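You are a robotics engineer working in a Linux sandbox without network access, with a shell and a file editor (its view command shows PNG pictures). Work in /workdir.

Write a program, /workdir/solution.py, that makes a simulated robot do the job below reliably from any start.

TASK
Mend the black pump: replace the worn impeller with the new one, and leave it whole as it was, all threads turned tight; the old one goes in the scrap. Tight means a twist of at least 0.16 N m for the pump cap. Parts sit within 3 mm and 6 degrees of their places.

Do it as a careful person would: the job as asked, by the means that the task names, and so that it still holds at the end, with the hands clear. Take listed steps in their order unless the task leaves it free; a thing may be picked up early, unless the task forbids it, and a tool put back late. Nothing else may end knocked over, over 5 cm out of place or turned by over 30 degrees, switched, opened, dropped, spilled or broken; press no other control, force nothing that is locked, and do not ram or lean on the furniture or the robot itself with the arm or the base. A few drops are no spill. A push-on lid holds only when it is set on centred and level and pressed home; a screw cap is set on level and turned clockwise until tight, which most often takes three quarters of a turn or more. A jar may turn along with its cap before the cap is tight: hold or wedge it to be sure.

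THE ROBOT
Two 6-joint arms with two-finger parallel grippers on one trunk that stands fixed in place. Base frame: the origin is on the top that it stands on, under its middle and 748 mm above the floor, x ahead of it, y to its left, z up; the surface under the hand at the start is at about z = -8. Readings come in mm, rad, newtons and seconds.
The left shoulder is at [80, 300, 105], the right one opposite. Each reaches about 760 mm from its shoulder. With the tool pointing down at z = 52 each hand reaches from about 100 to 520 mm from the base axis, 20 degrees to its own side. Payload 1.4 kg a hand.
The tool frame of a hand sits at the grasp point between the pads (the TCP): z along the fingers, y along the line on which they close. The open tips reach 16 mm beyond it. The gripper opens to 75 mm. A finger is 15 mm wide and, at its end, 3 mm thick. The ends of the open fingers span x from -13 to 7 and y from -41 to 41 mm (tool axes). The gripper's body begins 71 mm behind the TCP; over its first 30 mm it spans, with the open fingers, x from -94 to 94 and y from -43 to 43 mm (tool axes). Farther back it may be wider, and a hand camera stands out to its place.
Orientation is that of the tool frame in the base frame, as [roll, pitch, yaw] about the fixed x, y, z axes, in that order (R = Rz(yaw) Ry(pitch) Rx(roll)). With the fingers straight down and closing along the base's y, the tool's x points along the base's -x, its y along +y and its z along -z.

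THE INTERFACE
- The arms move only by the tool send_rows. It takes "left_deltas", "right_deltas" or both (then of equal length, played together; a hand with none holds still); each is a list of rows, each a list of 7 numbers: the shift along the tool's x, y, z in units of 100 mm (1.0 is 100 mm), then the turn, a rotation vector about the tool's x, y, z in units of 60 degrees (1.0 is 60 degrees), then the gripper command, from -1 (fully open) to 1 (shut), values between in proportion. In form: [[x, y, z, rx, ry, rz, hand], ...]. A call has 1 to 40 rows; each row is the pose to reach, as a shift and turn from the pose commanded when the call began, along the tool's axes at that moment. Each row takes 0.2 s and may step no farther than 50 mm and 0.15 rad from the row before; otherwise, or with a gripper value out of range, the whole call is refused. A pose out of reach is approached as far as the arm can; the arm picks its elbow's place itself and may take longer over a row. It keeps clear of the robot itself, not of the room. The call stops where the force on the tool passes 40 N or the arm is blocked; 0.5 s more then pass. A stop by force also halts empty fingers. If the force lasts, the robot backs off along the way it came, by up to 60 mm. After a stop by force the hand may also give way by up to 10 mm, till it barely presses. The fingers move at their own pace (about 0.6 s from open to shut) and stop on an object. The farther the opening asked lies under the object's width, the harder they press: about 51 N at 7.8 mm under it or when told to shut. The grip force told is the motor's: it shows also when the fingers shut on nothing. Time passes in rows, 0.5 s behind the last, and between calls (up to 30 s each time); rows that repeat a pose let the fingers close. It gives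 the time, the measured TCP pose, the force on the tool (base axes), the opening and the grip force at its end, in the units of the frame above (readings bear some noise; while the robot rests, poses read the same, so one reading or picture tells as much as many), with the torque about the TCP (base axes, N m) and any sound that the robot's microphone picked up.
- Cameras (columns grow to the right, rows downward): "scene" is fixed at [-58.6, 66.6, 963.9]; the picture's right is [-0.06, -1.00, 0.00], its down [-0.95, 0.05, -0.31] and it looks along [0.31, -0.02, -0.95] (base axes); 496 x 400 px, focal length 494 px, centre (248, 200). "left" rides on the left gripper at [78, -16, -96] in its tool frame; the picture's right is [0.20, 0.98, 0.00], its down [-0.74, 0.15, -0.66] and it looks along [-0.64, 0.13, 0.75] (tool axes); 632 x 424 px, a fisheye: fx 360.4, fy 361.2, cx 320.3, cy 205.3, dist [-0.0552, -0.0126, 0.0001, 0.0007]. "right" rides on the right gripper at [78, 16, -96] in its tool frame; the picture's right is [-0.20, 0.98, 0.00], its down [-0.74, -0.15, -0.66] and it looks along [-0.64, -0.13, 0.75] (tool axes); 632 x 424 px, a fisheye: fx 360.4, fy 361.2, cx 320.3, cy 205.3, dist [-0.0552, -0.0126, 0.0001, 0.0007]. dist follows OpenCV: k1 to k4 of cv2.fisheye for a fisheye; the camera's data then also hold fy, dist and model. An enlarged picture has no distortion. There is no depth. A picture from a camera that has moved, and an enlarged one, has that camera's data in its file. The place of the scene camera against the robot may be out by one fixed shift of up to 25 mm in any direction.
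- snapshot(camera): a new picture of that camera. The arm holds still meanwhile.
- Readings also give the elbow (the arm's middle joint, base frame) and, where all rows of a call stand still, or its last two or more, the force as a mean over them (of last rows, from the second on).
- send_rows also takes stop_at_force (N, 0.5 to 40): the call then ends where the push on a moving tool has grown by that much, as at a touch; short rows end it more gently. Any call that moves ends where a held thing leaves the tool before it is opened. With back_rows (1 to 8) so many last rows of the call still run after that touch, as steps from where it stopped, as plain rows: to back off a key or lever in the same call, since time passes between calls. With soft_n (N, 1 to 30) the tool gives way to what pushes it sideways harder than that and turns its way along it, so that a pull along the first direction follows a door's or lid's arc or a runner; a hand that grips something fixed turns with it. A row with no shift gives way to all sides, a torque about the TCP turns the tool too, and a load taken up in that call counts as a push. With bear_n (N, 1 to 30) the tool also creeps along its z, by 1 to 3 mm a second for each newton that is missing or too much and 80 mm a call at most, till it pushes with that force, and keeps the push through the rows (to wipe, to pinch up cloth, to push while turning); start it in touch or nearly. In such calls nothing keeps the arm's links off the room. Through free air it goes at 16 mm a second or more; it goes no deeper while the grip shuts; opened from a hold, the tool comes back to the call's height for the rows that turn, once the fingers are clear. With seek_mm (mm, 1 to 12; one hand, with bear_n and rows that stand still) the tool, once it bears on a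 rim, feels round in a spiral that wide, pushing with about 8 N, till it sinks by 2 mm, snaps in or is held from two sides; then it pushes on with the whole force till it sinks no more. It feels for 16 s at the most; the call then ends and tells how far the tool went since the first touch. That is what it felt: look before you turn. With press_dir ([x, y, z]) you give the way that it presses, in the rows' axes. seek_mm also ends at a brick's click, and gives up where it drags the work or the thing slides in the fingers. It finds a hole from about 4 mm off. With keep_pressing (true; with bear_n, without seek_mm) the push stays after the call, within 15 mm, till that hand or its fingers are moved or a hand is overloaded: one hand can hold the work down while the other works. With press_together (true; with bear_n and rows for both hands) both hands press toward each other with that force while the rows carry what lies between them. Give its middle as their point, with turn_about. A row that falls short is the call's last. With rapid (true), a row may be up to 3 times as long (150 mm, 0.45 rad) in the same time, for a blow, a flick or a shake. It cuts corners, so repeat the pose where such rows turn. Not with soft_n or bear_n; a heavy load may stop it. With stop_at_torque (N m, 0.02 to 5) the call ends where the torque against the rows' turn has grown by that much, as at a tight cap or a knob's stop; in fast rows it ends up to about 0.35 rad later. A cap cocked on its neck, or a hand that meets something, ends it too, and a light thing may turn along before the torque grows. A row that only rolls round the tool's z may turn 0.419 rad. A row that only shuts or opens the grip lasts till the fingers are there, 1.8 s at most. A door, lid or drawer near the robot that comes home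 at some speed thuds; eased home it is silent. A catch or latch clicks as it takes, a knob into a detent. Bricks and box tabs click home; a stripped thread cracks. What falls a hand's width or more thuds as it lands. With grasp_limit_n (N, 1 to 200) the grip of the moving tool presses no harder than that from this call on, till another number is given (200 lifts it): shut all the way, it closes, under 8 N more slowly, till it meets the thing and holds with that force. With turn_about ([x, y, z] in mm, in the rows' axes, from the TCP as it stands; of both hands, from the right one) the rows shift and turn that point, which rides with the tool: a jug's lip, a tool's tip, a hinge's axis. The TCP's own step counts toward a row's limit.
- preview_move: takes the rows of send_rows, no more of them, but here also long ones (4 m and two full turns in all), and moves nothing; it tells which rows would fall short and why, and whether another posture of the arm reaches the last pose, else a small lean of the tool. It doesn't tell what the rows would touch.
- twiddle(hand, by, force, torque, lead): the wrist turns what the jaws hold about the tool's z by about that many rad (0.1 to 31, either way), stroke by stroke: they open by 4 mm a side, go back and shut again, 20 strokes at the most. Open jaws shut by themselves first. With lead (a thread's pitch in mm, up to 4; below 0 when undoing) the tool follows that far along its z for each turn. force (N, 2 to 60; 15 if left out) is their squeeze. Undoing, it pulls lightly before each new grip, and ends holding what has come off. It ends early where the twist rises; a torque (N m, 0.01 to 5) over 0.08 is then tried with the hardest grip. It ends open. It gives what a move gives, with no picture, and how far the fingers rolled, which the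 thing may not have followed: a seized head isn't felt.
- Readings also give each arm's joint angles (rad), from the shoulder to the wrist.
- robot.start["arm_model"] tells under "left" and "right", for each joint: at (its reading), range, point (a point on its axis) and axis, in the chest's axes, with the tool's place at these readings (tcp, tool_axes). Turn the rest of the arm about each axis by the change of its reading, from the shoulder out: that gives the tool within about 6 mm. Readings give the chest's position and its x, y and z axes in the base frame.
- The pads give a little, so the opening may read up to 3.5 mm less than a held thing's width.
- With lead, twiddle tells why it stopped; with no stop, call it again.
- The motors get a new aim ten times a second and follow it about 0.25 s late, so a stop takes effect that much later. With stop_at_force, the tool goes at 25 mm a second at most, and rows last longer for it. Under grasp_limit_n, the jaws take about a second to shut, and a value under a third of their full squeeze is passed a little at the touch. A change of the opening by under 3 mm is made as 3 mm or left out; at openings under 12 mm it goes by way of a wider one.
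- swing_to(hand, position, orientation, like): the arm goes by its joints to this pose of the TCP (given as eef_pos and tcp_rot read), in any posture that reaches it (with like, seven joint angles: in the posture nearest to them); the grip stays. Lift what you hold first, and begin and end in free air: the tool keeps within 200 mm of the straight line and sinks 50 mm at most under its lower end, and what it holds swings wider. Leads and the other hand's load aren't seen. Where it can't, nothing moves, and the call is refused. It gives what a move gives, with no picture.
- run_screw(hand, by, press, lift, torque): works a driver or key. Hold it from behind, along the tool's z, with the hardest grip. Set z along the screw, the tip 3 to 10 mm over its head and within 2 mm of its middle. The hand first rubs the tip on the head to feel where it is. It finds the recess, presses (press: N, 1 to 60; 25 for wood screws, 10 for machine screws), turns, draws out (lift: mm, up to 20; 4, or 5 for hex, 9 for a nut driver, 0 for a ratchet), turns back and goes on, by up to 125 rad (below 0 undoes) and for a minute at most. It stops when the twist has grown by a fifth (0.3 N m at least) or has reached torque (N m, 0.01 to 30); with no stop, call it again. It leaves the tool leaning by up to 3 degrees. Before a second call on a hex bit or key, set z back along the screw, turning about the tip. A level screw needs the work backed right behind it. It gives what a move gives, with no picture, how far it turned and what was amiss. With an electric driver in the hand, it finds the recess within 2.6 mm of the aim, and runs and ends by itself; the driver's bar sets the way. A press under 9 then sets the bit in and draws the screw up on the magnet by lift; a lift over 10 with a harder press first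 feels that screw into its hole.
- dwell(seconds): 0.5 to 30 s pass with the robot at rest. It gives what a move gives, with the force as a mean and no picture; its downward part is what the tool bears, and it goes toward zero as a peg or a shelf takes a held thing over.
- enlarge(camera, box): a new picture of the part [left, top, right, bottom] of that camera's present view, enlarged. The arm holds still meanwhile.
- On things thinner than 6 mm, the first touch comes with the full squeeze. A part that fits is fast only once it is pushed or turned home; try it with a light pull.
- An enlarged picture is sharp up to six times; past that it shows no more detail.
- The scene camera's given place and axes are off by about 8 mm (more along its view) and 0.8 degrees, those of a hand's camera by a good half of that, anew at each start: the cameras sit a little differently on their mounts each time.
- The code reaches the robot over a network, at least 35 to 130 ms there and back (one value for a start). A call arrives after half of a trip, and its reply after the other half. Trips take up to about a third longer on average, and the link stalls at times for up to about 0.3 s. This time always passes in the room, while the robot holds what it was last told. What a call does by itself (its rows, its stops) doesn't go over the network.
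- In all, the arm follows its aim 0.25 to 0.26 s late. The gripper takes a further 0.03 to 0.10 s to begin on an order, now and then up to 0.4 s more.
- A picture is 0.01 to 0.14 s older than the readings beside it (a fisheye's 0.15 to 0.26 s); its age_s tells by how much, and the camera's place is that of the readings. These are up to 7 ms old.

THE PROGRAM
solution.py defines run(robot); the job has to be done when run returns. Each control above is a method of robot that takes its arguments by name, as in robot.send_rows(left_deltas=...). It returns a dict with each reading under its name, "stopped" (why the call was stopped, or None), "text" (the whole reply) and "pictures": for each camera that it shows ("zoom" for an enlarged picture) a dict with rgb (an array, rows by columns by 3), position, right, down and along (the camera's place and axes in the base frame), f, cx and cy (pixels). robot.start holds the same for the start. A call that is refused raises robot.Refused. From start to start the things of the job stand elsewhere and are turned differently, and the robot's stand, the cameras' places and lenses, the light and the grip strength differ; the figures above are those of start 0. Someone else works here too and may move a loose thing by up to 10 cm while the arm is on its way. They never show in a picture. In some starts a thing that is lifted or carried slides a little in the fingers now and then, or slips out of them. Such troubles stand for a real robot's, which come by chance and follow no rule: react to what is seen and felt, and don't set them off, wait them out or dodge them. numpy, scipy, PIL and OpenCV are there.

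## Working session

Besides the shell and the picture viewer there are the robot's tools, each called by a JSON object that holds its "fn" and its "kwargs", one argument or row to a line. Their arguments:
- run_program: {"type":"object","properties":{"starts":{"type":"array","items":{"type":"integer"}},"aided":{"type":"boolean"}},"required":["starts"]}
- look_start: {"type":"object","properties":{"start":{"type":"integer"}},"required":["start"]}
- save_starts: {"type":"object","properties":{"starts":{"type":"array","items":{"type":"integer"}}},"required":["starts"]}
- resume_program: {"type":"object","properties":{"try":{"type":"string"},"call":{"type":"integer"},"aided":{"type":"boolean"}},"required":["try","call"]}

Start 0 reads:
time_s: 0.0
left_eef_pos: [397.9, 293.7, 114.0]
left_tcp_rot: [-3.131, -0.01, -3.138]
left_wrist_force: [-0.2, 0.4, -0.8]
left_wrist_torque: [-0.01, 0.02, 0.01]
left_finger_gap: 75.0
left_grip_force: 0.0
left_joint angles: [0.012, 0.44, 0.0, 1.332, 1.381, 1.559, 0.016]
left_elbow: [192.0, 297.8, 344.0]
right_eef_pos: [397.6, -294.2, 121.3]
right_tcp_rot: [3.129, -0.022, 3.138]
right_wrist_force: [0.4, 0.1, 0.0]
right_wrist_torque: [0.01, 0.05, 0.02]
right_finger_gap: 75.0
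right_grip_force: 0.1
right_joint angles: [0.009, 0.452, 0.0, 1.286, 1.424, 1.557, 0.012]
right_elbow: [194.9, -299.0, 342.0]
chest position: [0.4, -0.0, 105.0]
chest axes: [[1.0, 0.0, 0.0], [0.0, 1.0, 0.0], [0.0, 0.0, 1.0]]
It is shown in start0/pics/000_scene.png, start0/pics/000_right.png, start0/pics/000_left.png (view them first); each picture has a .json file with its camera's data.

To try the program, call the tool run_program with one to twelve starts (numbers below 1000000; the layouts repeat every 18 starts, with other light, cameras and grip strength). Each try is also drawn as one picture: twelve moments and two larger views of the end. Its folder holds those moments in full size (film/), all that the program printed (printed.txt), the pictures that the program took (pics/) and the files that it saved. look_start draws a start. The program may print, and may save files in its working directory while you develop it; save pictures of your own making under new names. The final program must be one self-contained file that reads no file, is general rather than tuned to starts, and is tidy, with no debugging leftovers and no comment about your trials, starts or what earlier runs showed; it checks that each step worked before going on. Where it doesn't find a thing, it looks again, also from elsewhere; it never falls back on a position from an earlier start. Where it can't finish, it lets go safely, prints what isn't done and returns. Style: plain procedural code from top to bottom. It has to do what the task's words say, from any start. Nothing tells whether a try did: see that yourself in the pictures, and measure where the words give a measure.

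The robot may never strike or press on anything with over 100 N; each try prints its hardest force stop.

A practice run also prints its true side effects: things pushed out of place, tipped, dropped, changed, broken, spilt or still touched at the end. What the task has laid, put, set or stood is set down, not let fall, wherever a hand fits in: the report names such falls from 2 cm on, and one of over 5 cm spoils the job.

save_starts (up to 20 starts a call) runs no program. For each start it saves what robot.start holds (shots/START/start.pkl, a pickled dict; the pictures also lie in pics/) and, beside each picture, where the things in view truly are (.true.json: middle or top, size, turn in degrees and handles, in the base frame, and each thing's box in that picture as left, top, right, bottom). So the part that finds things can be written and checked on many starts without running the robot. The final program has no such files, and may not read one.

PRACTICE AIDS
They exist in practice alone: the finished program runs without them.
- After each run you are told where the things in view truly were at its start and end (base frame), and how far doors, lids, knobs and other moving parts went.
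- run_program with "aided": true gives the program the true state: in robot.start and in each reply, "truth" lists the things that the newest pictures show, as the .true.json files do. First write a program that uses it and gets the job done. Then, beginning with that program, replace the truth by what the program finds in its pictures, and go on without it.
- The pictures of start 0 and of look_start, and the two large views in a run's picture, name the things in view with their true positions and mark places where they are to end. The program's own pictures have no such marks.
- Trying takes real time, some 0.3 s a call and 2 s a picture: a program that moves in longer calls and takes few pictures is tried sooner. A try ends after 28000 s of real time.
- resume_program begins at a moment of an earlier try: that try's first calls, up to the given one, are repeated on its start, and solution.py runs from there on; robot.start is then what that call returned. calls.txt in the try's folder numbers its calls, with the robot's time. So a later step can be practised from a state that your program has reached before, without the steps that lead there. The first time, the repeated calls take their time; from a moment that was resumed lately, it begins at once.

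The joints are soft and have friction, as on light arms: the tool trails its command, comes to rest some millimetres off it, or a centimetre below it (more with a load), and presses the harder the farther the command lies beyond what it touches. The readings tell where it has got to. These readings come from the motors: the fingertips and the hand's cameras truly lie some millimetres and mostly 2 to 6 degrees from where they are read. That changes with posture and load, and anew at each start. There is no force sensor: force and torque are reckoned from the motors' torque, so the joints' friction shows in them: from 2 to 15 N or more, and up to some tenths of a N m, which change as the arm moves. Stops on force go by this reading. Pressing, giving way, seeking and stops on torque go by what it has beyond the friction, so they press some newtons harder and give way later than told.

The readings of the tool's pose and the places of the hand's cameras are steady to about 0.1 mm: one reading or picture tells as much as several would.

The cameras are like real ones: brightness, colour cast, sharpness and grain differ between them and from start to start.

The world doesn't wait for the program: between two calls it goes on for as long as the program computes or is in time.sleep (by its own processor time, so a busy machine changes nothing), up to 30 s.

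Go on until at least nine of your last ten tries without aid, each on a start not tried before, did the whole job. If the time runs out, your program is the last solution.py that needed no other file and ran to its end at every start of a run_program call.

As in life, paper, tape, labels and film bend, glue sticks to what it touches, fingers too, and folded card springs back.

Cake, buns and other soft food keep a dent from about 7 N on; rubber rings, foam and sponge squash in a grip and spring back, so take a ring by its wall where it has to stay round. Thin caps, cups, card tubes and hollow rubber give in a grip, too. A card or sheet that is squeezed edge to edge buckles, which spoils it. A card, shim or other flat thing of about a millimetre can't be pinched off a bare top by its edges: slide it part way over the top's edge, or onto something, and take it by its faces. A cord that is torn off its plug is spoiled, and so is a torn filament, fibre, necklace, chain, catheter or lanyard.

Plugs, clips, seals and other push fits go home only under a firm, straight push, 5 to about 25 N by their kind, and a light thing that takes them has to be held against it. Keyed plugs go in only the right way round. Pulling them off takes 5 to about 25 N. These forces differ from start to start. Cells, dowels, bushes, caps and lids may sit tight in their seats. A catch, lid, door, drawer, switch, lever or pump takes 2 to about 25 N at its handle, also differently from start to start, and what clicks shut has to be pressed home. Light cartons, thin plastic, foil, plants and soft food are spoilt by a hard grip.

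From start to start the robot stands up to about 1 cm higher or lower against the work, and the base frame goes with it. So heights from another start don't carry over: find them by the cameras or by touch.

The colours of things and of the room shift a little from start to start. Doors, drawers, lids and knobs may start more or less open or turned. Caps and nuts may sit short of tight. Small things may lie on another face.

```bash
cd /workdir; ls -laR . | head -50; cat start0/pics/*.json; nproc; free -g; python3 -c "import cv2, scipy, numpy; print(cv2.__version__, scipy.__version__, numpy.__version__)"
```

```text
.:
total 16
drwxr-xr-x  4 agent agent 4096 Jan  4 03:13 .
drwxr-xr-x 22 root  root  4096 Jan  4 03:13 ..
drwxr-xr-x  2 agent agent 4096 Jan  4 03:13 pics
drwxr-xr-x  3 agent agent 4096 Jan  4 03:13 start0

./pics:
total 8
drwxr-xr-x 2 agent agent 4096 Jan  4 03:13 .
drwxr-xr-x 4 agent agent 4096 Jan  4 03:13 ..

./start0:
total 12
drwxr-xr-x 3 agent agent 4096 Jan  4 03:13 .
drwxr-xr-x 4 agent agent 4096 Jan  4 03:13 ..
drwxr-xr-x 2 agent agent 4096 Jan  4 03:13 pics

./start0/pics:
total 1084
drwxr-xr-x 2 agent agent   4096 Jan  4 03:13 .
drwxr-xr-x 3 agent agent   4096 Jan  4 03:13 ..
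-rw-r--r-- 1 agent agent    272 Jan  1  1970 000_left.json
-rw-r--r-- 1 agent agent 421507 Jan  1  1970 000_left.png
-rw-r--r-- 1 agent agent    274 Jan  1  1970 000_right.json
-rw-r--r-- 1 agent agent 366712 Jan  1  1970 000_right.png
-rw-r--r-- 1 agent agent    195 Jan  1  1970 000_scene.json
-rw-r--r-- 1 agent agent 297531 Jan  1  1970 000_scene.png
{"position": [321.7, 278.5, 210.9], "right": [-0.2064, 0.9784, -0.0081], "down": [0.7445, 0.1624, 0.6474], "along": [0.6348, 0.1276, -0.762], "f": 360.4, "cx": 320.3, "cy": 205.3, "fy": 361.2, "dist": [-0.0552, -0.0126, 0.0001, 0.0007], "model": "fisheye", "age_s": 0.172}{"position": [321.7, -279.4, 219.8], "right": [0.2069, 0.9783, 0.0086], "down": [0.7519, -0.1646, 0.6385], "along": [0.6261, -0.1256, -0.7696], "f": 360.4, "cx": 320.3, "cy": 205.3, "fy": 361.2, "dist": [-0.0552, -0.0126, 0.0001, 0.0007], "model": "fisheye", "age_s": 0.235}{"position": [-58.6, 66.6, 963.9], "right": [-0.0561, -0.9984, 0.0], "down": [-0.9502, 0.0534, -0.3071], "along": [0.3067, -0.0172, -0.9517], "f": 493.7, "cx": 248.0, "cy": 200.0, "age_s": 0.032}2
               total        used        free      shared  buff/cache   available
Mem:               3           0           3           0           0           3
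Swap:              0           0           0
4.12.0 1.16.1 2.3.5
```

View /workdir/start0/pics/000_scene.png

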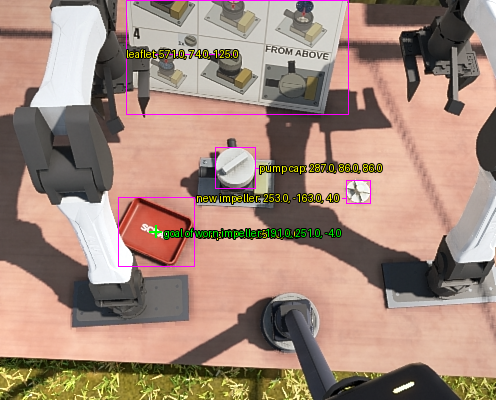

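View /workdir/start0/pics/000_right.png

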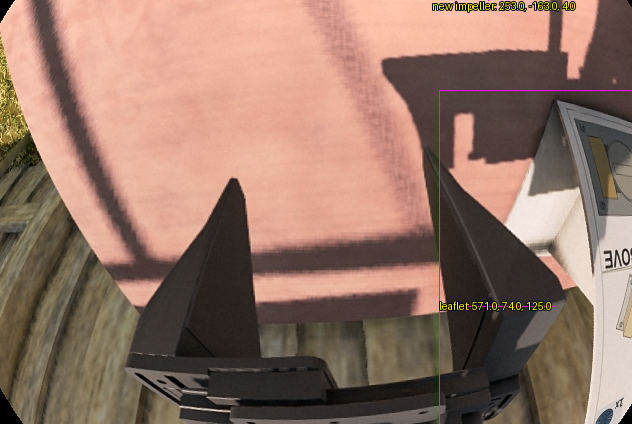

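View /workdir/start0/pics/000_left.png

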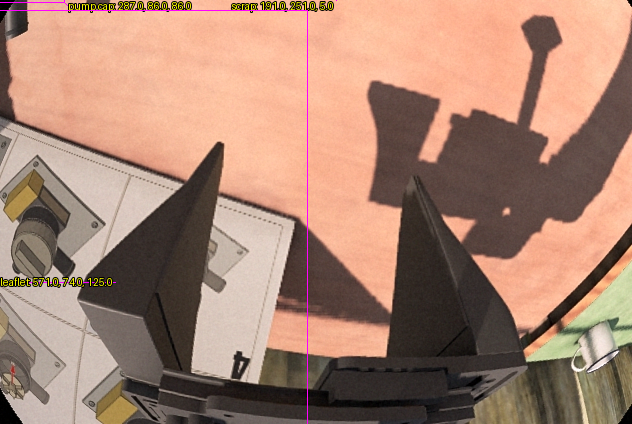

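{"fn": "save_starts", "kwargs": {
  "starts": [0,1,2,3,4,5,6,7,8,9,10,11,12,13,14,15,16,17]
}}

```text
shots/0: start.pkl, pics/000_scene.true.json, pics/000_right.true.json, pics/000_left.true.json
shots/1: start.pkl, pics/000_scene.true.json, pics/000_right.true.json, pics/000_left.true.json
shots/2: start.pkl, pics/000_scene.true.json, pics/000_right.true.json, pics/000_left.true.json
shots/3: start.pkl, pics/000_scene.true.json, pics/000_right.true.json, pics/000_left.true.json
shots/4: start.pkl, pics/000_scene.true.json, pics/000_right.true.json, pics/000_left.true.json
shots/5: start.pkl, pics/000_scene.true.json, pics/000_right.true.json, pics/000_left.true.json
shots/6: start.pkl, pics/000_scene.true.json, pics/000_right.true.json, pics/000_left.true.json
shots/7: start.pkl, pics/000_scene.true.json, pics/000_right.true.json, pics/000_left.true.json
shots/8: start.pkl, pics/000_scene.true.json, pics/000_right.true.json, pics/000_left.true.json
shots/9: start.pkl, pics/000_scene.true.json, pics/000_right.true.json, pics/000_left.true.json
shots/10: start.pkl, pics/000_scene.true.json, pics/000_right.true.json, pics/000_left.true.json
shots/11: start.pkl, pics/000_scene.true.json, pics/000_right.true.json, pics/000_left.true.json
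shots/12: start.pkl, pics/000_scene.true.json, pics/000_right.true.json, pics/000_left.true.json
shots/13: start.pkl, pics/000_scene.true.json, pics/000_right.true.json, pics/000_left.true.json
shots/14: start.pkl, pics/000_scene.true.json, pics/000_right.true.json, pics/000_left.true.json
shots/15: start.pkl, pics/000_scene.true.json, pics/000_right.true.json, pics/000_left.true.json
shots/16: start.pkl, pics/000_scene.true.json, pics/000_right.true.json, pics/000_left.true.json
shots/17: start.pkl, pics/000_scene.true.json, pics/000_right.true.json, pics/000_left.true.json
```

{"fn": "look_start", "kwargs": {
  "start": 1
}}

```text
time_s: 0.0
left_eef_pos: [397.7, 294.6, 113.9]
left_tcp_rot: [-3.129, -0.01, -3.135]
left_wrist_force: [-0.6, -0.1, -0.6]
left_wrist_torque: [-0.03, -0.01, -0.01]
left_finger_gap: 74.9
left_grip_force: 0.1
left_joint angles: [0.009, 0.438, 0.0, 1.332, 1.381, 1.559, 0.014]
left_elbow: [192.0, 299.1, 344.2]
right_eef_pos: [397.6, -294.9, 121.9]
right_tcp_rot: [3.133, -0.024, 3.14]
right_wrist_force: [1.0, 0.3, 0.4]
right_wrist_torque: [0.03, 0.0, 0.02]
right_finger_gap: 74.9
right_grip_force: 0.0
right_joint angles: [0.009, 0.452, 0.0, 1.285, 1.428, 1.562, 0.012]
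right_elbow: [195.1, -299.0, 341.9]
chest position: [0.2, 0.1, 104.8]
chest axes: [[1.0, 0.0, 0.0], [0.0, 1.0, 0.0], [0.0, 0.0, 1.0]]
pictures: runs/002_start1/pics/000_scene.png, runs/002_start1/pics/000_right.png, runs/002_start1/pics/000_left.png
```

```bash
cd /workdir; cat shots/0/pics/000_scene.true.json; echo; python3 -c "
import pickle
d=pickle.load(open('shots/0/start.pkl','rb'))
for k,v in d.items():
    if k=='pictures':
        for c,p in v.items(): print(c,{a:(b if a!='rgb' else b.shape) for a,b in p.items()})
    else: print(k,repr(v))
"
python3 -c "
from PIL import Image
W=Image.new('RGB',(496*3,400*3))
for s in range(18):
    if s%9==0: W=Image.new('RGB',(496*3,400*3))
    W.paste(Image.open(f'shots/{s}/pics/000_scene.png'),(496*(s%3),400*((s%9)//3)))
    if s%9==8: W.save(f'pics/all{s//9}.png')
"
```

```text
{"time_s": 0.0, "things": [{"name": "new impeller", "centre": [253.0, -163.0, 4.0], "size": [48.0, 48.0, 24.0], "yaw": 133.0, "tilt": 0, "foot_top_z": [-8.0, 16.0], "box": [346, 180, 370, 203]}, {"name": "pump cap", "centre": [287.0, 86.0, 86.0], "size": [74.0, 74.0, 43.0], "yaw": -56.0, "tilt": 0, "foot_top_z": [65.0, 108.0], "box": [215, 147, 255, 188]}, {"name": "scrap tray", "top": [191.0, 251.0, -4.0], "size": [124.0, 94.0], "yaw": -117.0}, {"name": "scrap", "centre": [191.0, 251.0, 5.0], "size": [130.0, 100.0, 25.0], "yaw": -117.0, "tilt": 0, "foot_top_z": [-8.0, 17.0], "box": [118, 197, 194, 266]}, {"name": "leaflet", "centre": [571.0, 74.0, 125.0], "size": [420.0, 193.0, 265.0], "yaw": -102.0, "tilt": 0, "foot_top_z": [-8.0, 258.0], "box": [126, 0, 348, 114]}]}
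stopped None
text 'time_s: 0.0\nleft_eef_pos: [397.9, 293.7, 114.0]\nleft_tcp_rot: [-3.131, -0.01, -3.138]\nleft_wrist_force: [-0.2, 0.4, -0.8]\nleft_wrist_torque: [-0.01, 0.02, 0.01]\nleft_finger_gap: 75.0\nleft_grip_force: 0.0\nleft_joint angles: [0.012, 0.44, 0.0, 1.332, 1.381, 1.559, 0.016]\nleft_elbow: [192.0, 297.8, 344.0]\nright_eef_pos: [397.6, -294.2, 121.3]\nright_tcp_rot: [3.129, -0.022, 3.138]\nright_wrist_force: [0.4, 0.1, 0.0]\nright_wrist_torque: [0.01, 0.05, 0.02]\nright_finger_gap: 75.0\nright_grip_force: 0.1\nright_joint angles: [0.009, 0.452, 0.0, 1.286, 1.424, 1.557, 0.012]\nright_elbow: [194.9, -299.0, 342.0]\nchest position: [0.4, -0.0, 105.0]\nchest axes: [[1.0, 0.0, 0.0], [0.0, 1.0, 0.0], [0.0, 0.0, 1.0]]'
time_s 0.0
left_eef_pos [397.9, 293.7, 114.0]
left_tcp_rot [-3.131, -0.01, -3.138]
left_wrist_force [-0.2, 0.4, -0.8]
left_wrist_torque [-0.01, 0.02, 0.01]
left_finger_gap 75.0
left_grip_force 0.0
left_joint angles [0.012, 0.44, 0.0, 1.332, 1.381, 1.559, 0.016]
left_elbow [192.0, 297.8, 344.0]
right_eef_pos [397.6, -294.2, 121.3]
right_tcp_rot [3.129, -0.022, 3.138]
right_wrist_force [0.4, 0.1, 0.0]
right_wrist_torque [0.01, 0.05, 0.02]
right_finger_gap 75.0
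right_grip_force 0.1
right_joint angles [0.009, 0.452, 0.0, 1.286, 1.424, 1.557, 0.012]
right_elbow [194.9, -299.0, 342.0]
chest position [0.4, -0.0, 105.0]
chest axes [[1.0, 0.0, 0.0], [0.0, 1.0, 0.0], [0.0, 0.0, 1.0]]
scene {'position': array([-58.6,  66.6, 963.9]), 'right': array([-0.0561, -0.9984,  0.    ]), 'down': array([-0.9502,  0.0534, -0.3071]), 'along': array([ 0.3067, -0.0172, -0.9517]), 'f': 493.7, 'cx': 248.0, 'cy': 200.0, 'age_s': 0.032, 'rgb': (400, 496, 3)}
right {'position': array([ 321.7, -279.4,  219.8]), 'right': array([0.2069, 0.9783, 0.0086]), 'down': array([ 0.7519, -0.1646,  0.6385]), 'along': array([ 0.6261, -0.1256, -0.7696]), 'f': 360.4, 'cx': 320.3, 'cy': 205.3, 'fy': 361.2, 'dist': array([-0.0552, -0.0126,  0.0001,  0.0007]), 'model': 'fisheye', 'age_s': 0.235, 'rgb': (424, 632, 3)}
left {'position': array([321.7, 278.5, 210.9]), 'right': array([-0.2064,  0.9784, -0.0081]), 'down': array([0.7445, 0.1624, 0.6474]), 'along': array([ 0.6348,  0.1276, -0.762 ]), 'f': 360.4, 'cx': 320.3, 'cy': 205.3, 'fy': 361.2, 'dist': array([-0.0552, -0.0126,  0.0001,  0.0007]), 'model': 'fisheye', 'age_s': 0.172, 'rgb': (424, 632, 3)}
arm_model {'left': {'at': [0.01152, 0.43965, 0.00017, 1.33169, 1.38073, 1.55945, 0.01553], 'range': [[-2.58309, 3.01942], [-1.53589, 2.05949], [0.0, 0.0], [0.03491, 3.05433], [-1.53589, 1.53589], [0.03491, 3.10669], [-2.05949, 2.05949]], 'point': [[60.0, 300.0, -40.9], [80.0, 299.7, 0.0], [80.0, 299.7, 0.0], [192.4, 298.5, 238.9], [444.4, 295.6, 248.9], [483.1, 295.2, 174.5], [443.2, 295.2, 139.6]], 'axis': [[0.0, 0.0, -1.0], [0.0114, 0.9999, 0.0], [0.0, 0.0, 0.0], [0.0114, 0.9999, 0.0], [0.0114, 0.9999, 0.0], [0.9999, -0.0114, -0.0105], [0.0106, 0.0113, 0.9999]], 'slides': [False, False, False, False, False, False, False], 'tcp':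 [397.9, 293.6, 9.1], 'tool_axes': [[-0.9999, -0.0041, 0.0107], [-0.0042, 0.9999, -0.0112], [-0.0106, -0.0113, -0.9999]]}, 'right': {'at': [0.00908, 0.45239, 0.0, 1.28648, 1.42454, 1.55753, 0.01239], 'range': [[-2.58309, 3.01942], [-1.53589, 2.05949], [0.0, 0.0], [0.03491, 3.05433], [-1.53589, 1.53589], [0.03491, 3.10669], [-2.05949, 2.05949]], 'point': [[60.0, -300.0, -40.9], [80.0, -299.8, 0.0], [80.0, -299.8, 0.0], [195.4, -298.8, 237.5], [446.9, -296.5, 255.7], [484.8, -296.2, 180.8], [444.6, -296.1, 146.4]], 'axis': [[0.0, 0.0, 1.0], [-0.009, 1.0, 0.0], [0.0, 0.0, 0.0], [-0.009, 1.0, 0.0], [-0.009, 1.0, 0.0], [-0.9997, -0.009, 0.0218], [-0.0219, 0.013, -0.9997]], 'slides': [False, False, False, False, False, False, False], 'tcp': [397.7, -294.2, 16.4], 'tool_axes': [[-0.9998, 0.0034, 0.022], [0.0037, 0.9999, 0.0129], [-0.0219, 0.013, -0.9997]]}}
```

View /workdir/pics/all0.png

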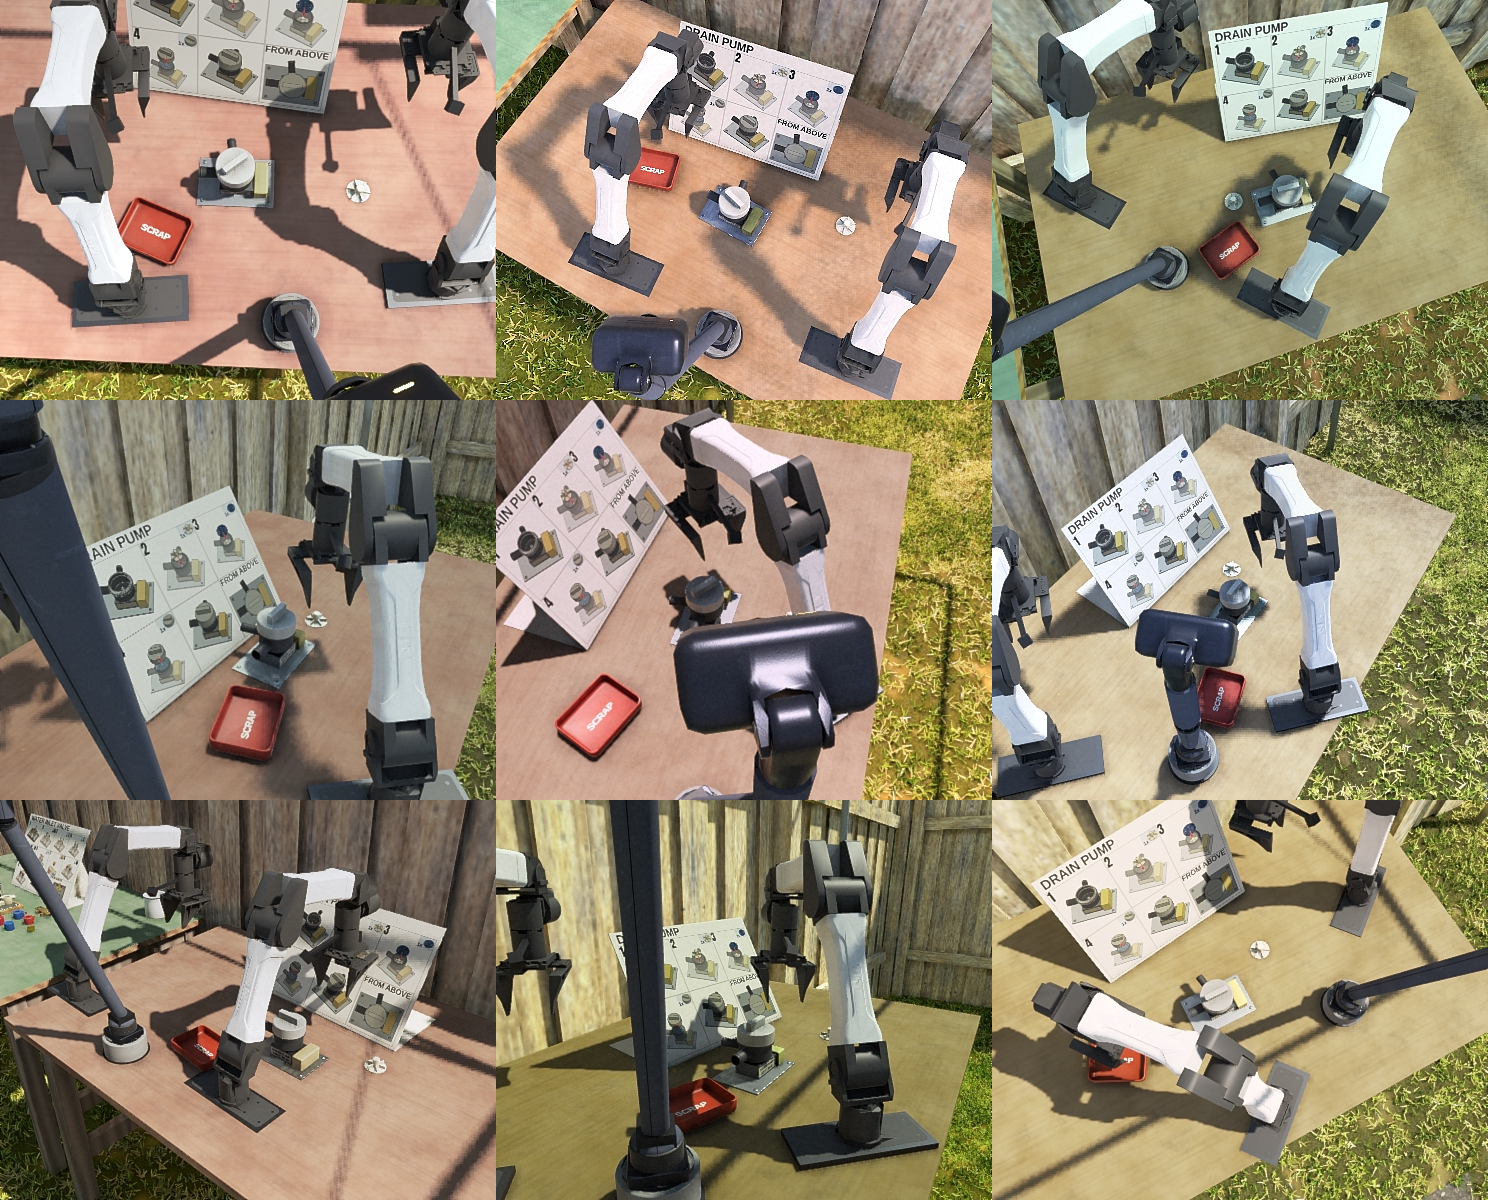

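View /workdir/pics/all1.png

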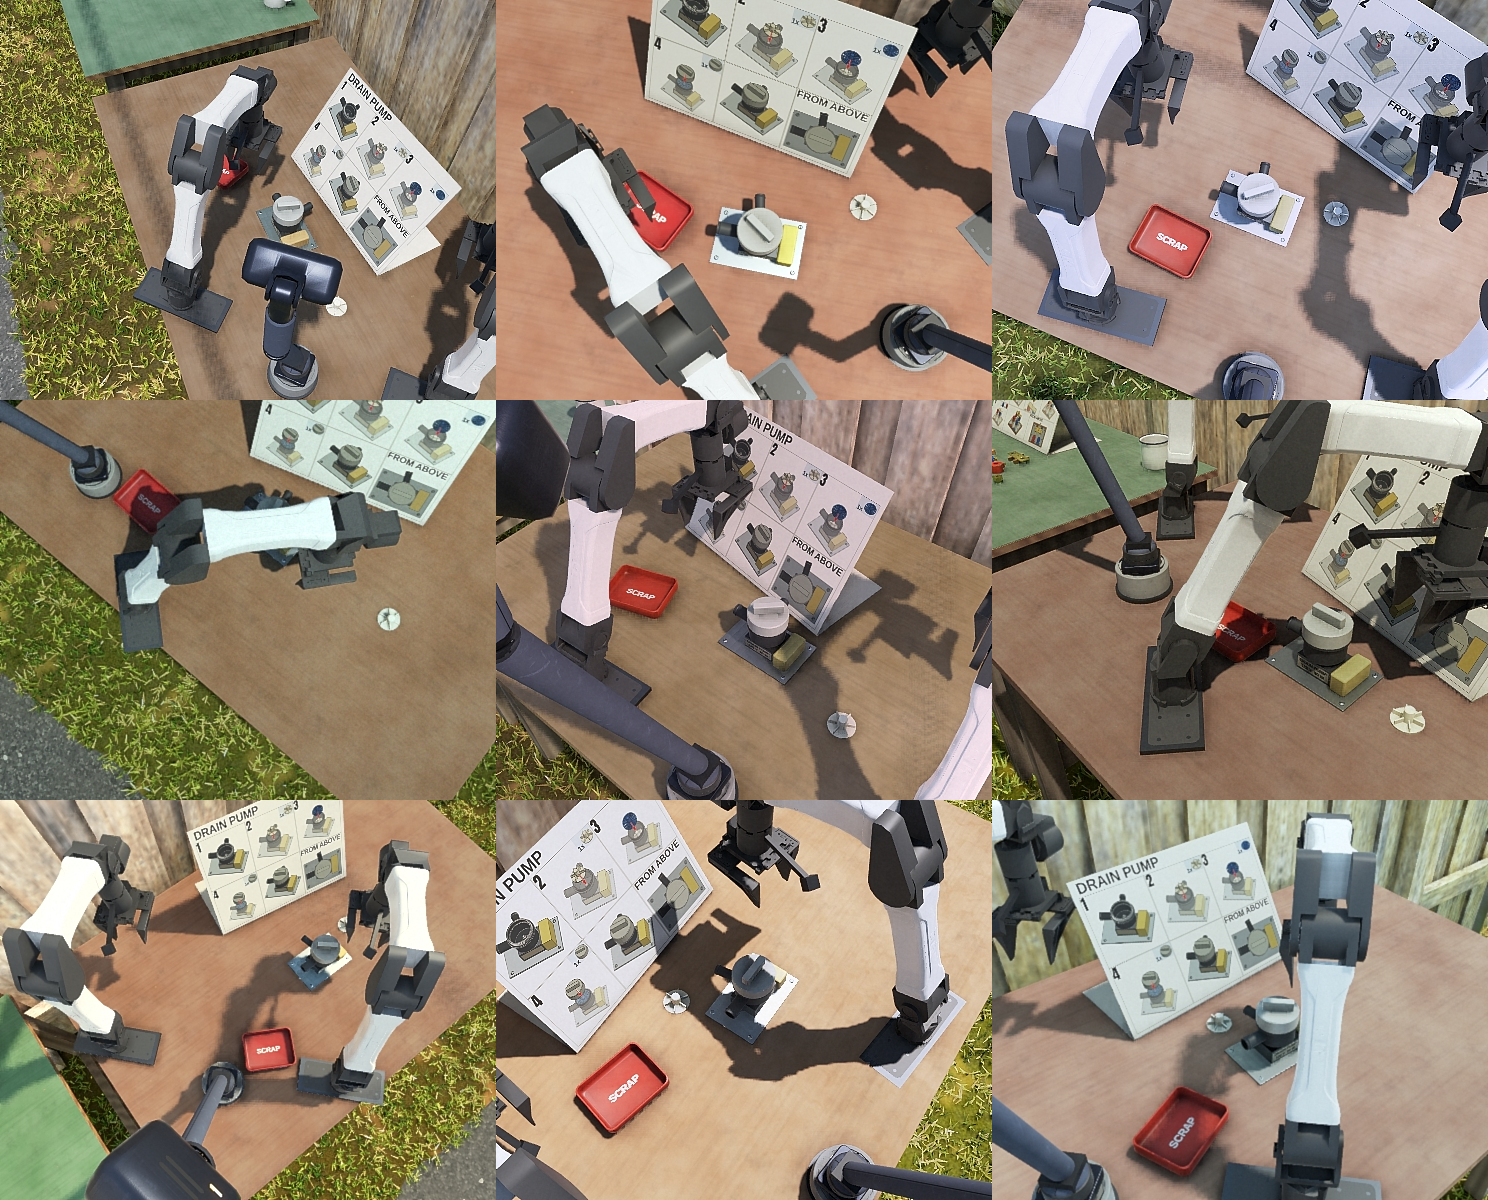

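```bash
cd /workdir; python3 -c "
import json,pickle
for s in range(18):
    th={}
    for c in ['left','right','scene']:
        for t in json.load(open(f'shots/{s}/pics/000_{c}.true.json'))['things']: th[t['name']]=t
    d=pickle.load(open(f'shots/{s}/start.pkl','rb'))
    print(s,'cam',d['pictures']['scene']['position'],d['pictures']['scene']['f'],d['pictures']['scene']['rgb'].shape, d['pictures']['left']['rgb'].shape,d['pictures']['left']['f'], d['left_eef_pos'])
    for n,t in th.items():
        if n!='scrap tray': print('    ',n,t.get('centre'),t['yaw'],t['size'],t.get('foot_top_z'),t.get('tilt'))
"
cat > solution.py <<'E'
def run(robot):
    import numpy as np
    t=[x for x in robot.start['truth'] if x['name']=='leaflet'] if isinstance(robot.start['truth'],list) else None
    print(robot.start['truth'])
    for b in ([220,10,330,100],[280,10,390,100],[220,65,330,155],[280,60,390,150],[270,180,340,240],[220,180,270,220]):
        r=robot.enlarge(camera='scene',box=b)
        print(r['text'], {k:(v if k!='rgb' else v.shape) for k,v in r['pictures']['zoom'].items()})
E
```

```text
0 cam [-58.6  66.6 963.9] 493.7 (400, 496, 3) (424, 632, 3) 360.4 [397.9, 293.7, 114.0]
     new impeller [253.0, -163.0, 4.0] 133.0 [48.0, 48.0, 24.0] [-8.0, 16.0] 0
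     pump cap [287.0, 86.0, 86.0] -56.0 [74.0, 74.0, 43.0] [65.0, 108.0] 0
     scrap [191.0, 251.0, 5.0] -117.0 [130.0, 100.0, 25.0] [-8.0, 17.0] 0
     leaflet [571.0, 74.0, 125.0] -102.0 [420.0, 193.0, 265.0] [-8.0, 258.0] 0
1 cam [-139.1 -110.6 1288. ] 549.5 (400, 496, 3) (424, 632, 3) 360.4 [397.7, 294.6, 113.9]
     new impeller [366.0, -184.0, 11.0] -179.0 [48.0, 48.0, 24.0] [-1.0, 23.0] 0
     pump cap [285.0, 82.0, 94.0] 67.0 [74.0, 74.0, 43.0] [73.0, 116.0] 0
     scrap [316.0, 327.0, 12.0] -80.0 [130.0, 100.0, 25.0] [-1.0, 24.0] 0
     leaflet [543.0, 134.0, 132.0] -88.0 [420.0, 193.0, 265.0] [-1.0, 265.0] 0
2 cam [  -9.7 -217.1  964.8] 372.0 (400, 496, 3) (424, 632, 3) 360.4 [386.6, 216.1, 114.6]
     new impeller [234.0, -67.0, 12.0] 45.0 [48.0, 48.0, 24.0] [0.0, 24.0] 0
     pump cap [298.0, -185.0, 95.0] 134.0 [74.0, 74.0, 43.0] [73.0, 116.0] 0
     leaflet [583.0, -73.0, 133.0] -52.0 [420.0, 193.0, 265.0] [0.0, 265.0] 0
     scrap [112.0, -120.0, 12.0] -26.0 [130.0, 100.0, 25.0] [0.0, 25.0] 0
3 cam [-315.8  -59.5  596.6] 463.4 (400, 496, 3) (424, 632, 3) 360.4 [387.4, 219.8, 124.8]
     new impeller [511.0, -306.0, 3.0] 14.0 [48.0, 48.0, 24.0] [-9.0, 15.0] 0
     pump cap [402.0, -195.0, 84.0] -40.0 [74.0, 74.0, 43.0] [63.0, 106.0] 0
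     scrap [232.0, -121.0, 3.0] -22.0 [130.0, 100.0, 25.0] [-9.0, 16.0] 0
     leaflet [476.0, -28.0, 124.0] -44.0 [420.0, 193.0, 265.0] [-9.0, 256.0] 0
4 cam [-235.5   56.1  924.5] 548.4 (400, 496, 3) (424, 632, 3) 360.4 [306.1, 295.0, 123.1]
     new impeller [236.0, -372.0, 3.0] -105.0 [48.0, 48.0, 24.0] [-9.0, 15.0] 0
     pump cap [343.0, -224.0, 85.0] 94.0 [74.0, 74.0, 43.0] [64.0, 107.0] 0
     scrap [266.0, 51.0, 3.0] -69.0 [130.0, 100.0, 25.0] [-9.0, 16.0] 0
     leaflet [613.0, -97.0, 123.0] -53.0 [420.0, 193.0, 265.0] [-9.0, 256.0] 0
5 cam [-423.2    2.2 1154.3] 549.5 (400, 496, 3) (424, 632, 3) 360.4 [305.4, 295.0, 143.9]
     new impeller [494.0, -201.0, 5.0] -81.0 [48.0, 48.0, 24.0] [-7.0, 17.0] 0
     pump cap [351.0, -176.0, 86.0] -46.0 [74.0, 74.0, 43.0] [65.0, 108.0] 0
     leaflet [579.0, -8.0, 125.0] -50.0 [420.0, 193.0, 265.0] [-7.0, 258.0] 0
     scrap [125.0, -84.0, 5.0] -29.0 [130.0, 100.0, 25.0] [-7.0, 18.0] 0
6 cam [-552.  -944.8  778.8] 549.5 (400, 496, 3) (424, 632, 3) 360.4 [398.1, 293.2, 120.0]
     new impeller [349.0, -457.0, 11.0] 100.0 [48.0, 48.0, 24.0] [-1.0, 23.0] 0
     pump cap [246.0, -289.0, 93.0] -88.0 [74.0, 74.0, 43.0] [71.0, 114.0] 0
     leaflet [525.0, -250.0, 132.0] -91.0 [420.0, 193.0, 265.0] [-1.0, 265.0] 0
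     scrap [121.0, -136.0, 12.0] -94.0 [130.0, 100.0, 25.0] [-1.0, 24.0] 0
     enamel mug [574.0, 603.0, 39.0] -48.0 [118.0, 86.0, 80.0] [-1.0, 79.0] 0
7 cam [-451.     5.8  393.6] 416.1 (400, 496, 3) (424, 632, 3) 360.4 [386.9, 217.9, 135.1]
     new impeller [447.0, -431.0, 3.0] -68.0 [48.0, 48.0, 24.0] [-9.0, 15.0] 0
     pump cap [311.0, -203.0, 84.0] -46.0 [74.0, 74.0, 43.0] [63.0, 106.0] 0
     leaflet [554.0, -131.0, 123.0] -54.0 [420.0, 193.0, 265.0] [-9.0, 256.0] 0
     scrap [196.0, -61.0, 3.0] -65.0 [130.0, 100.0, 25.0] [-9.0, 16.0] 0
8 cam [148.3 345.8 992.4] 424.6 (400, 496, 3) (424, 632, 3) 360.4 [396.8, 293.9, 118.0]
     new impeller [242.0, -56.0, 8.0] 75.0 [48.0, 48.0, 24.0] [-4.0, 20.0] 0
     pump cap [281.0, 121.0, 89.0] -130.0 [74.0, 74.0, 43.0] [68.0, 111.0] 0
     scrap [441.0, 334.0, 8.0] -156.0 [130.0, 100.0, 25.0] [-4.0, 21.0] 0
     leaflet [529.0, -59.0, 128.0] -120.0 [420.0, 193.0, 265.0] [-4.0, 261.0] 0
9 cam [-381.4  -54.1 1177.5] 549.5 (400, 496, 3) (424, 632, 3) 360.4 [397.3, 294.2, 117.5]
     new impeller [188.0, -35.0, 6.0] 128.0 [48.0, 48.0, 24.0] [-6.0, 18.0] 0
     pump cap [338.0, 151.0, 88.0] -60.0 [74.0, 74.0, 43.0] [67.0, 110.0] 0
     scrap [447.0, 389.0, 7.0] -108.0 [130.0, 100.0, 25.0] [-6.0, 19.0] 0
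     leaflet [510.0, 4.0, 127.0] -129.0 [420.0, 193.0, 265.0] [-6.0, 259.0] 0
10 cam [114.  276.4 961.8] 547.2 (400, 496, 3) (424, 632, 3) 360.4 [397.3, 293.9, 118.7]
     new impeller [226.0, -76.0, 11.0] 131.0 [48.0, 48.0, 24.0] [-1.0, 23.0] 0
     pump cap [282.0, 118.0, 93.0] 8.0 [74.0, 74.0, 43.0] [72.0, 115.0] 0
     scrap [439.0, 244.0, 11.0] -161.0 [130.0, 100.0, 25.0] [-1.0, 24.0] 0
     leaflet [513.0, -60.0, 131.0] -148.0 [420.0, 193.0, 265.0] [-1.0, 264.0] 0
11 cam [ 53.1  52.  962.6] 512.0 (400, 496, 3) (424, 632, 3) 360.4 [397.7, 294.0, 117.0]
     new impeller [340.0, -76.0, 4.0] 152.0 [48.0, 48.0, 24.0] [-8.0, 16.0] 0
     pump cap [313.0, 73.0, 87.0] 123.0 [74.0, 74.0, 43.0] [66.0, 109.0] 0
     scrap [205.0, 211.0, 5.0] -101.0 [130.0, 100.0, 25.0] [-8.0, 17.0] 0
     leaflet [590.0, -62.0, 125.0] -114.0 [420.0, 193.0, 265.0] [-8.0, 257.0] 0
12 cam [ 278.  -473.7 1038.9] 480.7 (400, 496, 3) (424, 632, 3) 360.4 [387.3, 219.6, 146.1]
     new impeller [593.0, -420.0, 10.0] 141.0 [48.0, 48.0, 24.0] [-2.0, 22.0] 0
     pump cap [374.0, -180.0, 92.0] 52.0 [74.0, 74.0, 43.0] [71.0, 114.0] 0
     leaflet [579.0, -33.0, 130.0] -32.0 [420.0, 193.0, 265.0] [-2.0, 263.0] 0
     scrap [108.0, -85.0, 10.0] -50.0 [130.0, 100.0, 25.0] [-2.0, 23.0] 0
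13 cam [-237.9 -242.8  809. ] 549.5 (400, 496, 3) (424, 632, 3) 360.4 [397.2, 294.2, 113.8]
     new impeller [225.0, -121.0, 3.0] 110.0 [48.0, 48.0, 24.0] [-9.0, 15.0] 0
     pump cap [298.0, 73.0, 86.0] 128.0 [74.0, 74.0, 43.0] [65.0, 108.0] 0
     leaflet [516.0, 184.0, 124.0] -105.0 [420.0, 193.0, 265.0] [-9.0, 256.0] 0
     scrap [263.0, 357.0, 4.0] -77.0 [130.0, 100.0, 25.0] [-9.0, 16.0] 0
14 cam [ 125.9 -896.6  587. ] 549.5 (400, 496, 3) (424, 632, 3) 360.4 [299.1, 242.7, 127.4]
     new impeller [388.0, -382.0, 4.0] 137.0 [48.0, 48.0, 24.0] [-8.0, 16.0] 0
     pump cap [292.0, -264.0, 86.0] -51.0 [74.0, 74.0, 43.0] [64.0, 107.0] 0
     leaflet [488.0, -126.0, 125.0] -64.0 [420.0, 193.0, 265.0] [-8.0, 258.0] 0
     scrap [154.0, -161.0, 5.0] -49.0 [130.0, 100.0, 25.0] [-8.0, 17.0] 0
15 cam [-46.1 -85.5 978.4] 369.6 (400, 496, 3) (424, 632, 3) 360.4 [305.9, 294.6, 124.4]
     new impeller [508.0, -269.0, 3.0] 7.0 [48.0, 48.0, 24.0] [-9.0, 15.0] 0
     pump cap [381.0, -206.0, 85.0] 96.0 [74.0, 74.0, 43.0] [64.0, 107.0] 0
     leaflet [619.0, -28.0, 123.0] -52.0 [420.0, 193.0, 265.0] [-9.0, 256.0] 0
     scrap [106.0, -101.0, 3.0] -72.0 [130.0, 100.0, 25.0] [-9.0, 16.0] 0
16 cam [ 49.8 175.7 913.7] 549.5 (400, 496, 3) (424, 632, 3) 360.4 [398.6, 294.2, 113.9]
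     new impeller [417.0, -55.0, 11.0] -175.0 [48.0, 48.0, 24.0] [-1.0, 23.0] 0
     pump cap [318.0, -154.0, 93.0] -83.0 [74.0, 74.0, 43.0] [71.0, 114.0] 0
     scrap [369.0, 121.0, 12.0] -95.0 [130.0, 100.0, 25.0] [-1.0, 24.0] 0
     leaflet [601.0, -63.0, 132.0] -82.0 [420.0, 193.0, 265.0] [-1.0, 265.0] 0
17 cam [-327.3 -249.3  674. ] 521.0 (400, 496, 3) (424, 632, 3) 360.4 [387.6, 217.2, 131.4]
     new impeller [405.0, -123.0, 2.0] -130.0 [48.0, 48.0, 24.0] [-10.0, 14.0] 0
     pump cap [353.0, -236.0, 85.0] 93.0 [74.0, 74.0, 43.0] [63.0, 106.0] 0
     leaflet [559.0, -36.0, 123.0] -39.0 [420.0, 193.0, 265.0] [-10.0, 256.0] 0
     scrap [147.0, -111.0, 3.0] -21.0 [130.0, 100.0, 25.0] [-10.0, 15.0] 0
```

{"fn": "run_program", "kwargs": {
  "starts": [2],
  "aided": true
}}

```text
start 2: the program ran to its end; ended at 1 s after 6 calls; force stops 0; side effects: none; picture: runs/003_start2/film.png
truly, at the start (base frame, mm): new impeller middle [234.0, -67.0, 12.0], turned 45.0 degrees; pump cap middle [298.0, -185.0, 95.0], turned 134.0 degrees; scrap tray top [112.0, -120.0, 4.0], turned -26.0 degrees; leaflet middle [583.0, -73.0, 133.0], turned -52.0 degrees; scrap middle [112.0, -120.0, 12.0], turned -26.0 degrees
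truly, at the end (base frame, mm): new impeller middle [234.0, -67.0, 12.0], turned 45.0 degrees; pump cap middle [298.0, -185.0, 95.0], turned 134.0 degrees; scrap tray top [112.0, -120.0, 4.0], turned -26.0 degrees; leaflet middle [583.0, -73.0, 133.0], turned -52.0 degrees; scrap middle [112.0, -120.0, 12.0], turned -26.0 degrees
[{'name': 'new impeller', 'centre': [234.0, -67.0, 12.0], 'size': [48.0, 48.0, 24.0], 'yaw': 45.0, 'tilt': 0, 'foot_top_z': [0.0, 24.0]}, {'name': 'pump cap', 'centre': [298.0, -185.0, 95.0], 'size': [74.0, 74.0, 43.0], 'yaw': 134.0, 'tilt': 0, 'foot_top_z': [73.0, 116.0]}, {'name': 'scrap tray', 'top': [112.0, -120.0, 4.0], 'size': [124.0, 94.0], 'yaw': -26.0}, {'name': 'leaflet', 'centre': [583.0, -73.0, 133.0], 'size': [420.0, 193.0, 265.0], 'yaw': -52.0, 'tilt': 0, 'foot_top_z': [0.0, 265.0]}, {'name': 'scrap', 'centre': [112.0, -120.0, 12.0], 'size': [130.0, 100.0, 25.0], 'yaw': -26.0, 'tilt': 0, 'foot_top_z': [0.0, 25.0]}]
4.44 times; it has an f, cx and cy of its own {'position': array([  -9.7, -217.1,  964.8]), 'right': array([ 0.4577, -0.8891,  0.    ]), 'down': array([-0.8513, -0.4382, -0.2884]), 'along': array([ 0.2565,  0.132 , -0.9575]), 'f': 1653.1, 'cx': 128.0, 'cy': 844.4, 'age_s': 0.021, 'rgb': (400, 496, 3)}
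4.44 times; it has an f, cx and cy of its own {'position': array([  -9.7, -217.1,  964.8]), 'right': array([ 0.4577, -0.8891,  0.    ]), 'down': array([-0.8513, -0.4382, -0.2884]), 'along': array([ 0.2565,  0.132 , -0.9575]), 'f': 1653.1, 'cx': -138.7, 'cy': 844.4, 'age_s': 0.037, 'rgb': (400, 496, 3)}
4.44 times; it has an f, cx and cy of its own {'position': array([  -9.7, -217.1,  964.8]), 'right': array([ 0.4577, -0.8891,  0.    ]), 'down': array([-0.8513, -0.4382, -0.2884]), 'along': array([ 0.2565,  0.132 , -0.9575]), 'f': 1653.1, 'cx': 128.0, 'cy': 600.0, 'age_s': 0.03, 'rgb': (400, 496, 3)}
4.44 times; it has an f, cx and cy of its own {'position': array([  -9.7, -217.1,  964.8]), 'right': array([ 0.4577, -0.8891,  0.    ]), 'down': array([-0.8513, -0.4382, -0.2884]), 'along': array([ 0.2565,  0.132 , -0.9575]), 'f': 1653.1, 'cx': -138.7, 'cy': 622.2, 'age_s': 0.023, 'rgb': (400, 496, 3)}
6.67 times; it has an f, cx and cy of its own {'position': array([  -9.7, -217.1,  964.8]), 'right': array([ 0.4577, -0.8891,  0.    ]), 'down': array([-0.8513, -0.4382, -0.2884]), 'along': array([ 0.2565,  0.132 , -0.9575]), 'f': 2479.7, 'cx': -132.0, 'cy': 133.3, 'age_s': 0.025, 'rgb': (400, 496, 3)}
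9.92 times; it has an f, cx and cy of its own {'position': array([  -9.7, -217.1,  964.8]), 'right': array([ 0.4577, -0.8891,  0.    ]), 'down': array([-0.8513, -0.4382, -0.2884]), 'along': array([ 0.2565,  0.132 , -0.9575]), 'f': 3689.8, 'cx': 277.8, 'cy': 200.0, 'age_s': 0.041, 'rgb': (400, 496, 3)}
```

```bash
cd /workdir; ls -R runs/003_start2; cat > mont.py <<'E'
import sys
from PIL import Image, ImageDraw
def mont(files,out,cols=3,scale=1.0,crop=None):
    ims=[Image.open(f).convert('RGB') for f in files]
    if crop: ims=[i.crop(crop) for i in ims]
    if scale!=1: ims=[i.resize((int(i.width*scale),int(i.height*scale)),Image.LANCZOS) for i in ims]
    w=max(i.width for i in ims);h=max(i.height for i in ims)
    rows=(len(ims)+cols-1)//cols
    W=Image.new('RGB',(w*cols,h*rows))
    d=ImageDraw.Draw(W)
    for k,i in enumerate(ims):
        W.paste(i,(w*(k%cols),h*(k//cols)))
        t=files[k].replace('runs/','').replace('pics/','').replace('.png','')
        d.rectangle([w*(k%cols),h*(k//cols),w*(k%cols)+6*len(t)+4,h*(k//cols)+12],fill=(0,0,0))
        d.text((w*(k%cols)+2,h*(k//cols)),t,fill=(255,255,0))
    W.save(out)
if __name__=='__main__':
    mont(sys.argv[4:],sys.argv[1],int(sys.argv[2]),float(sys.argv[3]))
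E
python3 mont.py pics/m.png 3 1 runs/003_start2/pics/*zoom*.png
```

```text
runs/003_start2:
calls.txt
film
film.png
pics
printed.txt
solution.py

runs/003_start2/film:
00_0s.png
01_0s.png
02_0s.png
03_0s.png
04_0s.png
05_0s.png
06_1s.png
07_1s.png
08_1s.png
09_1s.png
10_1s.png
11_1s.png

runs/003_start2/pics:
000_left.json
000_left.png
000_right.json
000_right.png
000_scene.json
000_scene.png
001_zoom.json
001_zoom.png
002_zoom.json
002_zoom.png
003_zoom.json
003_zoom.png
004_zoom.json
004_zoom.png
005_zoom.json
005_zoom.png
006_zoom.json
006_zoom.png
```

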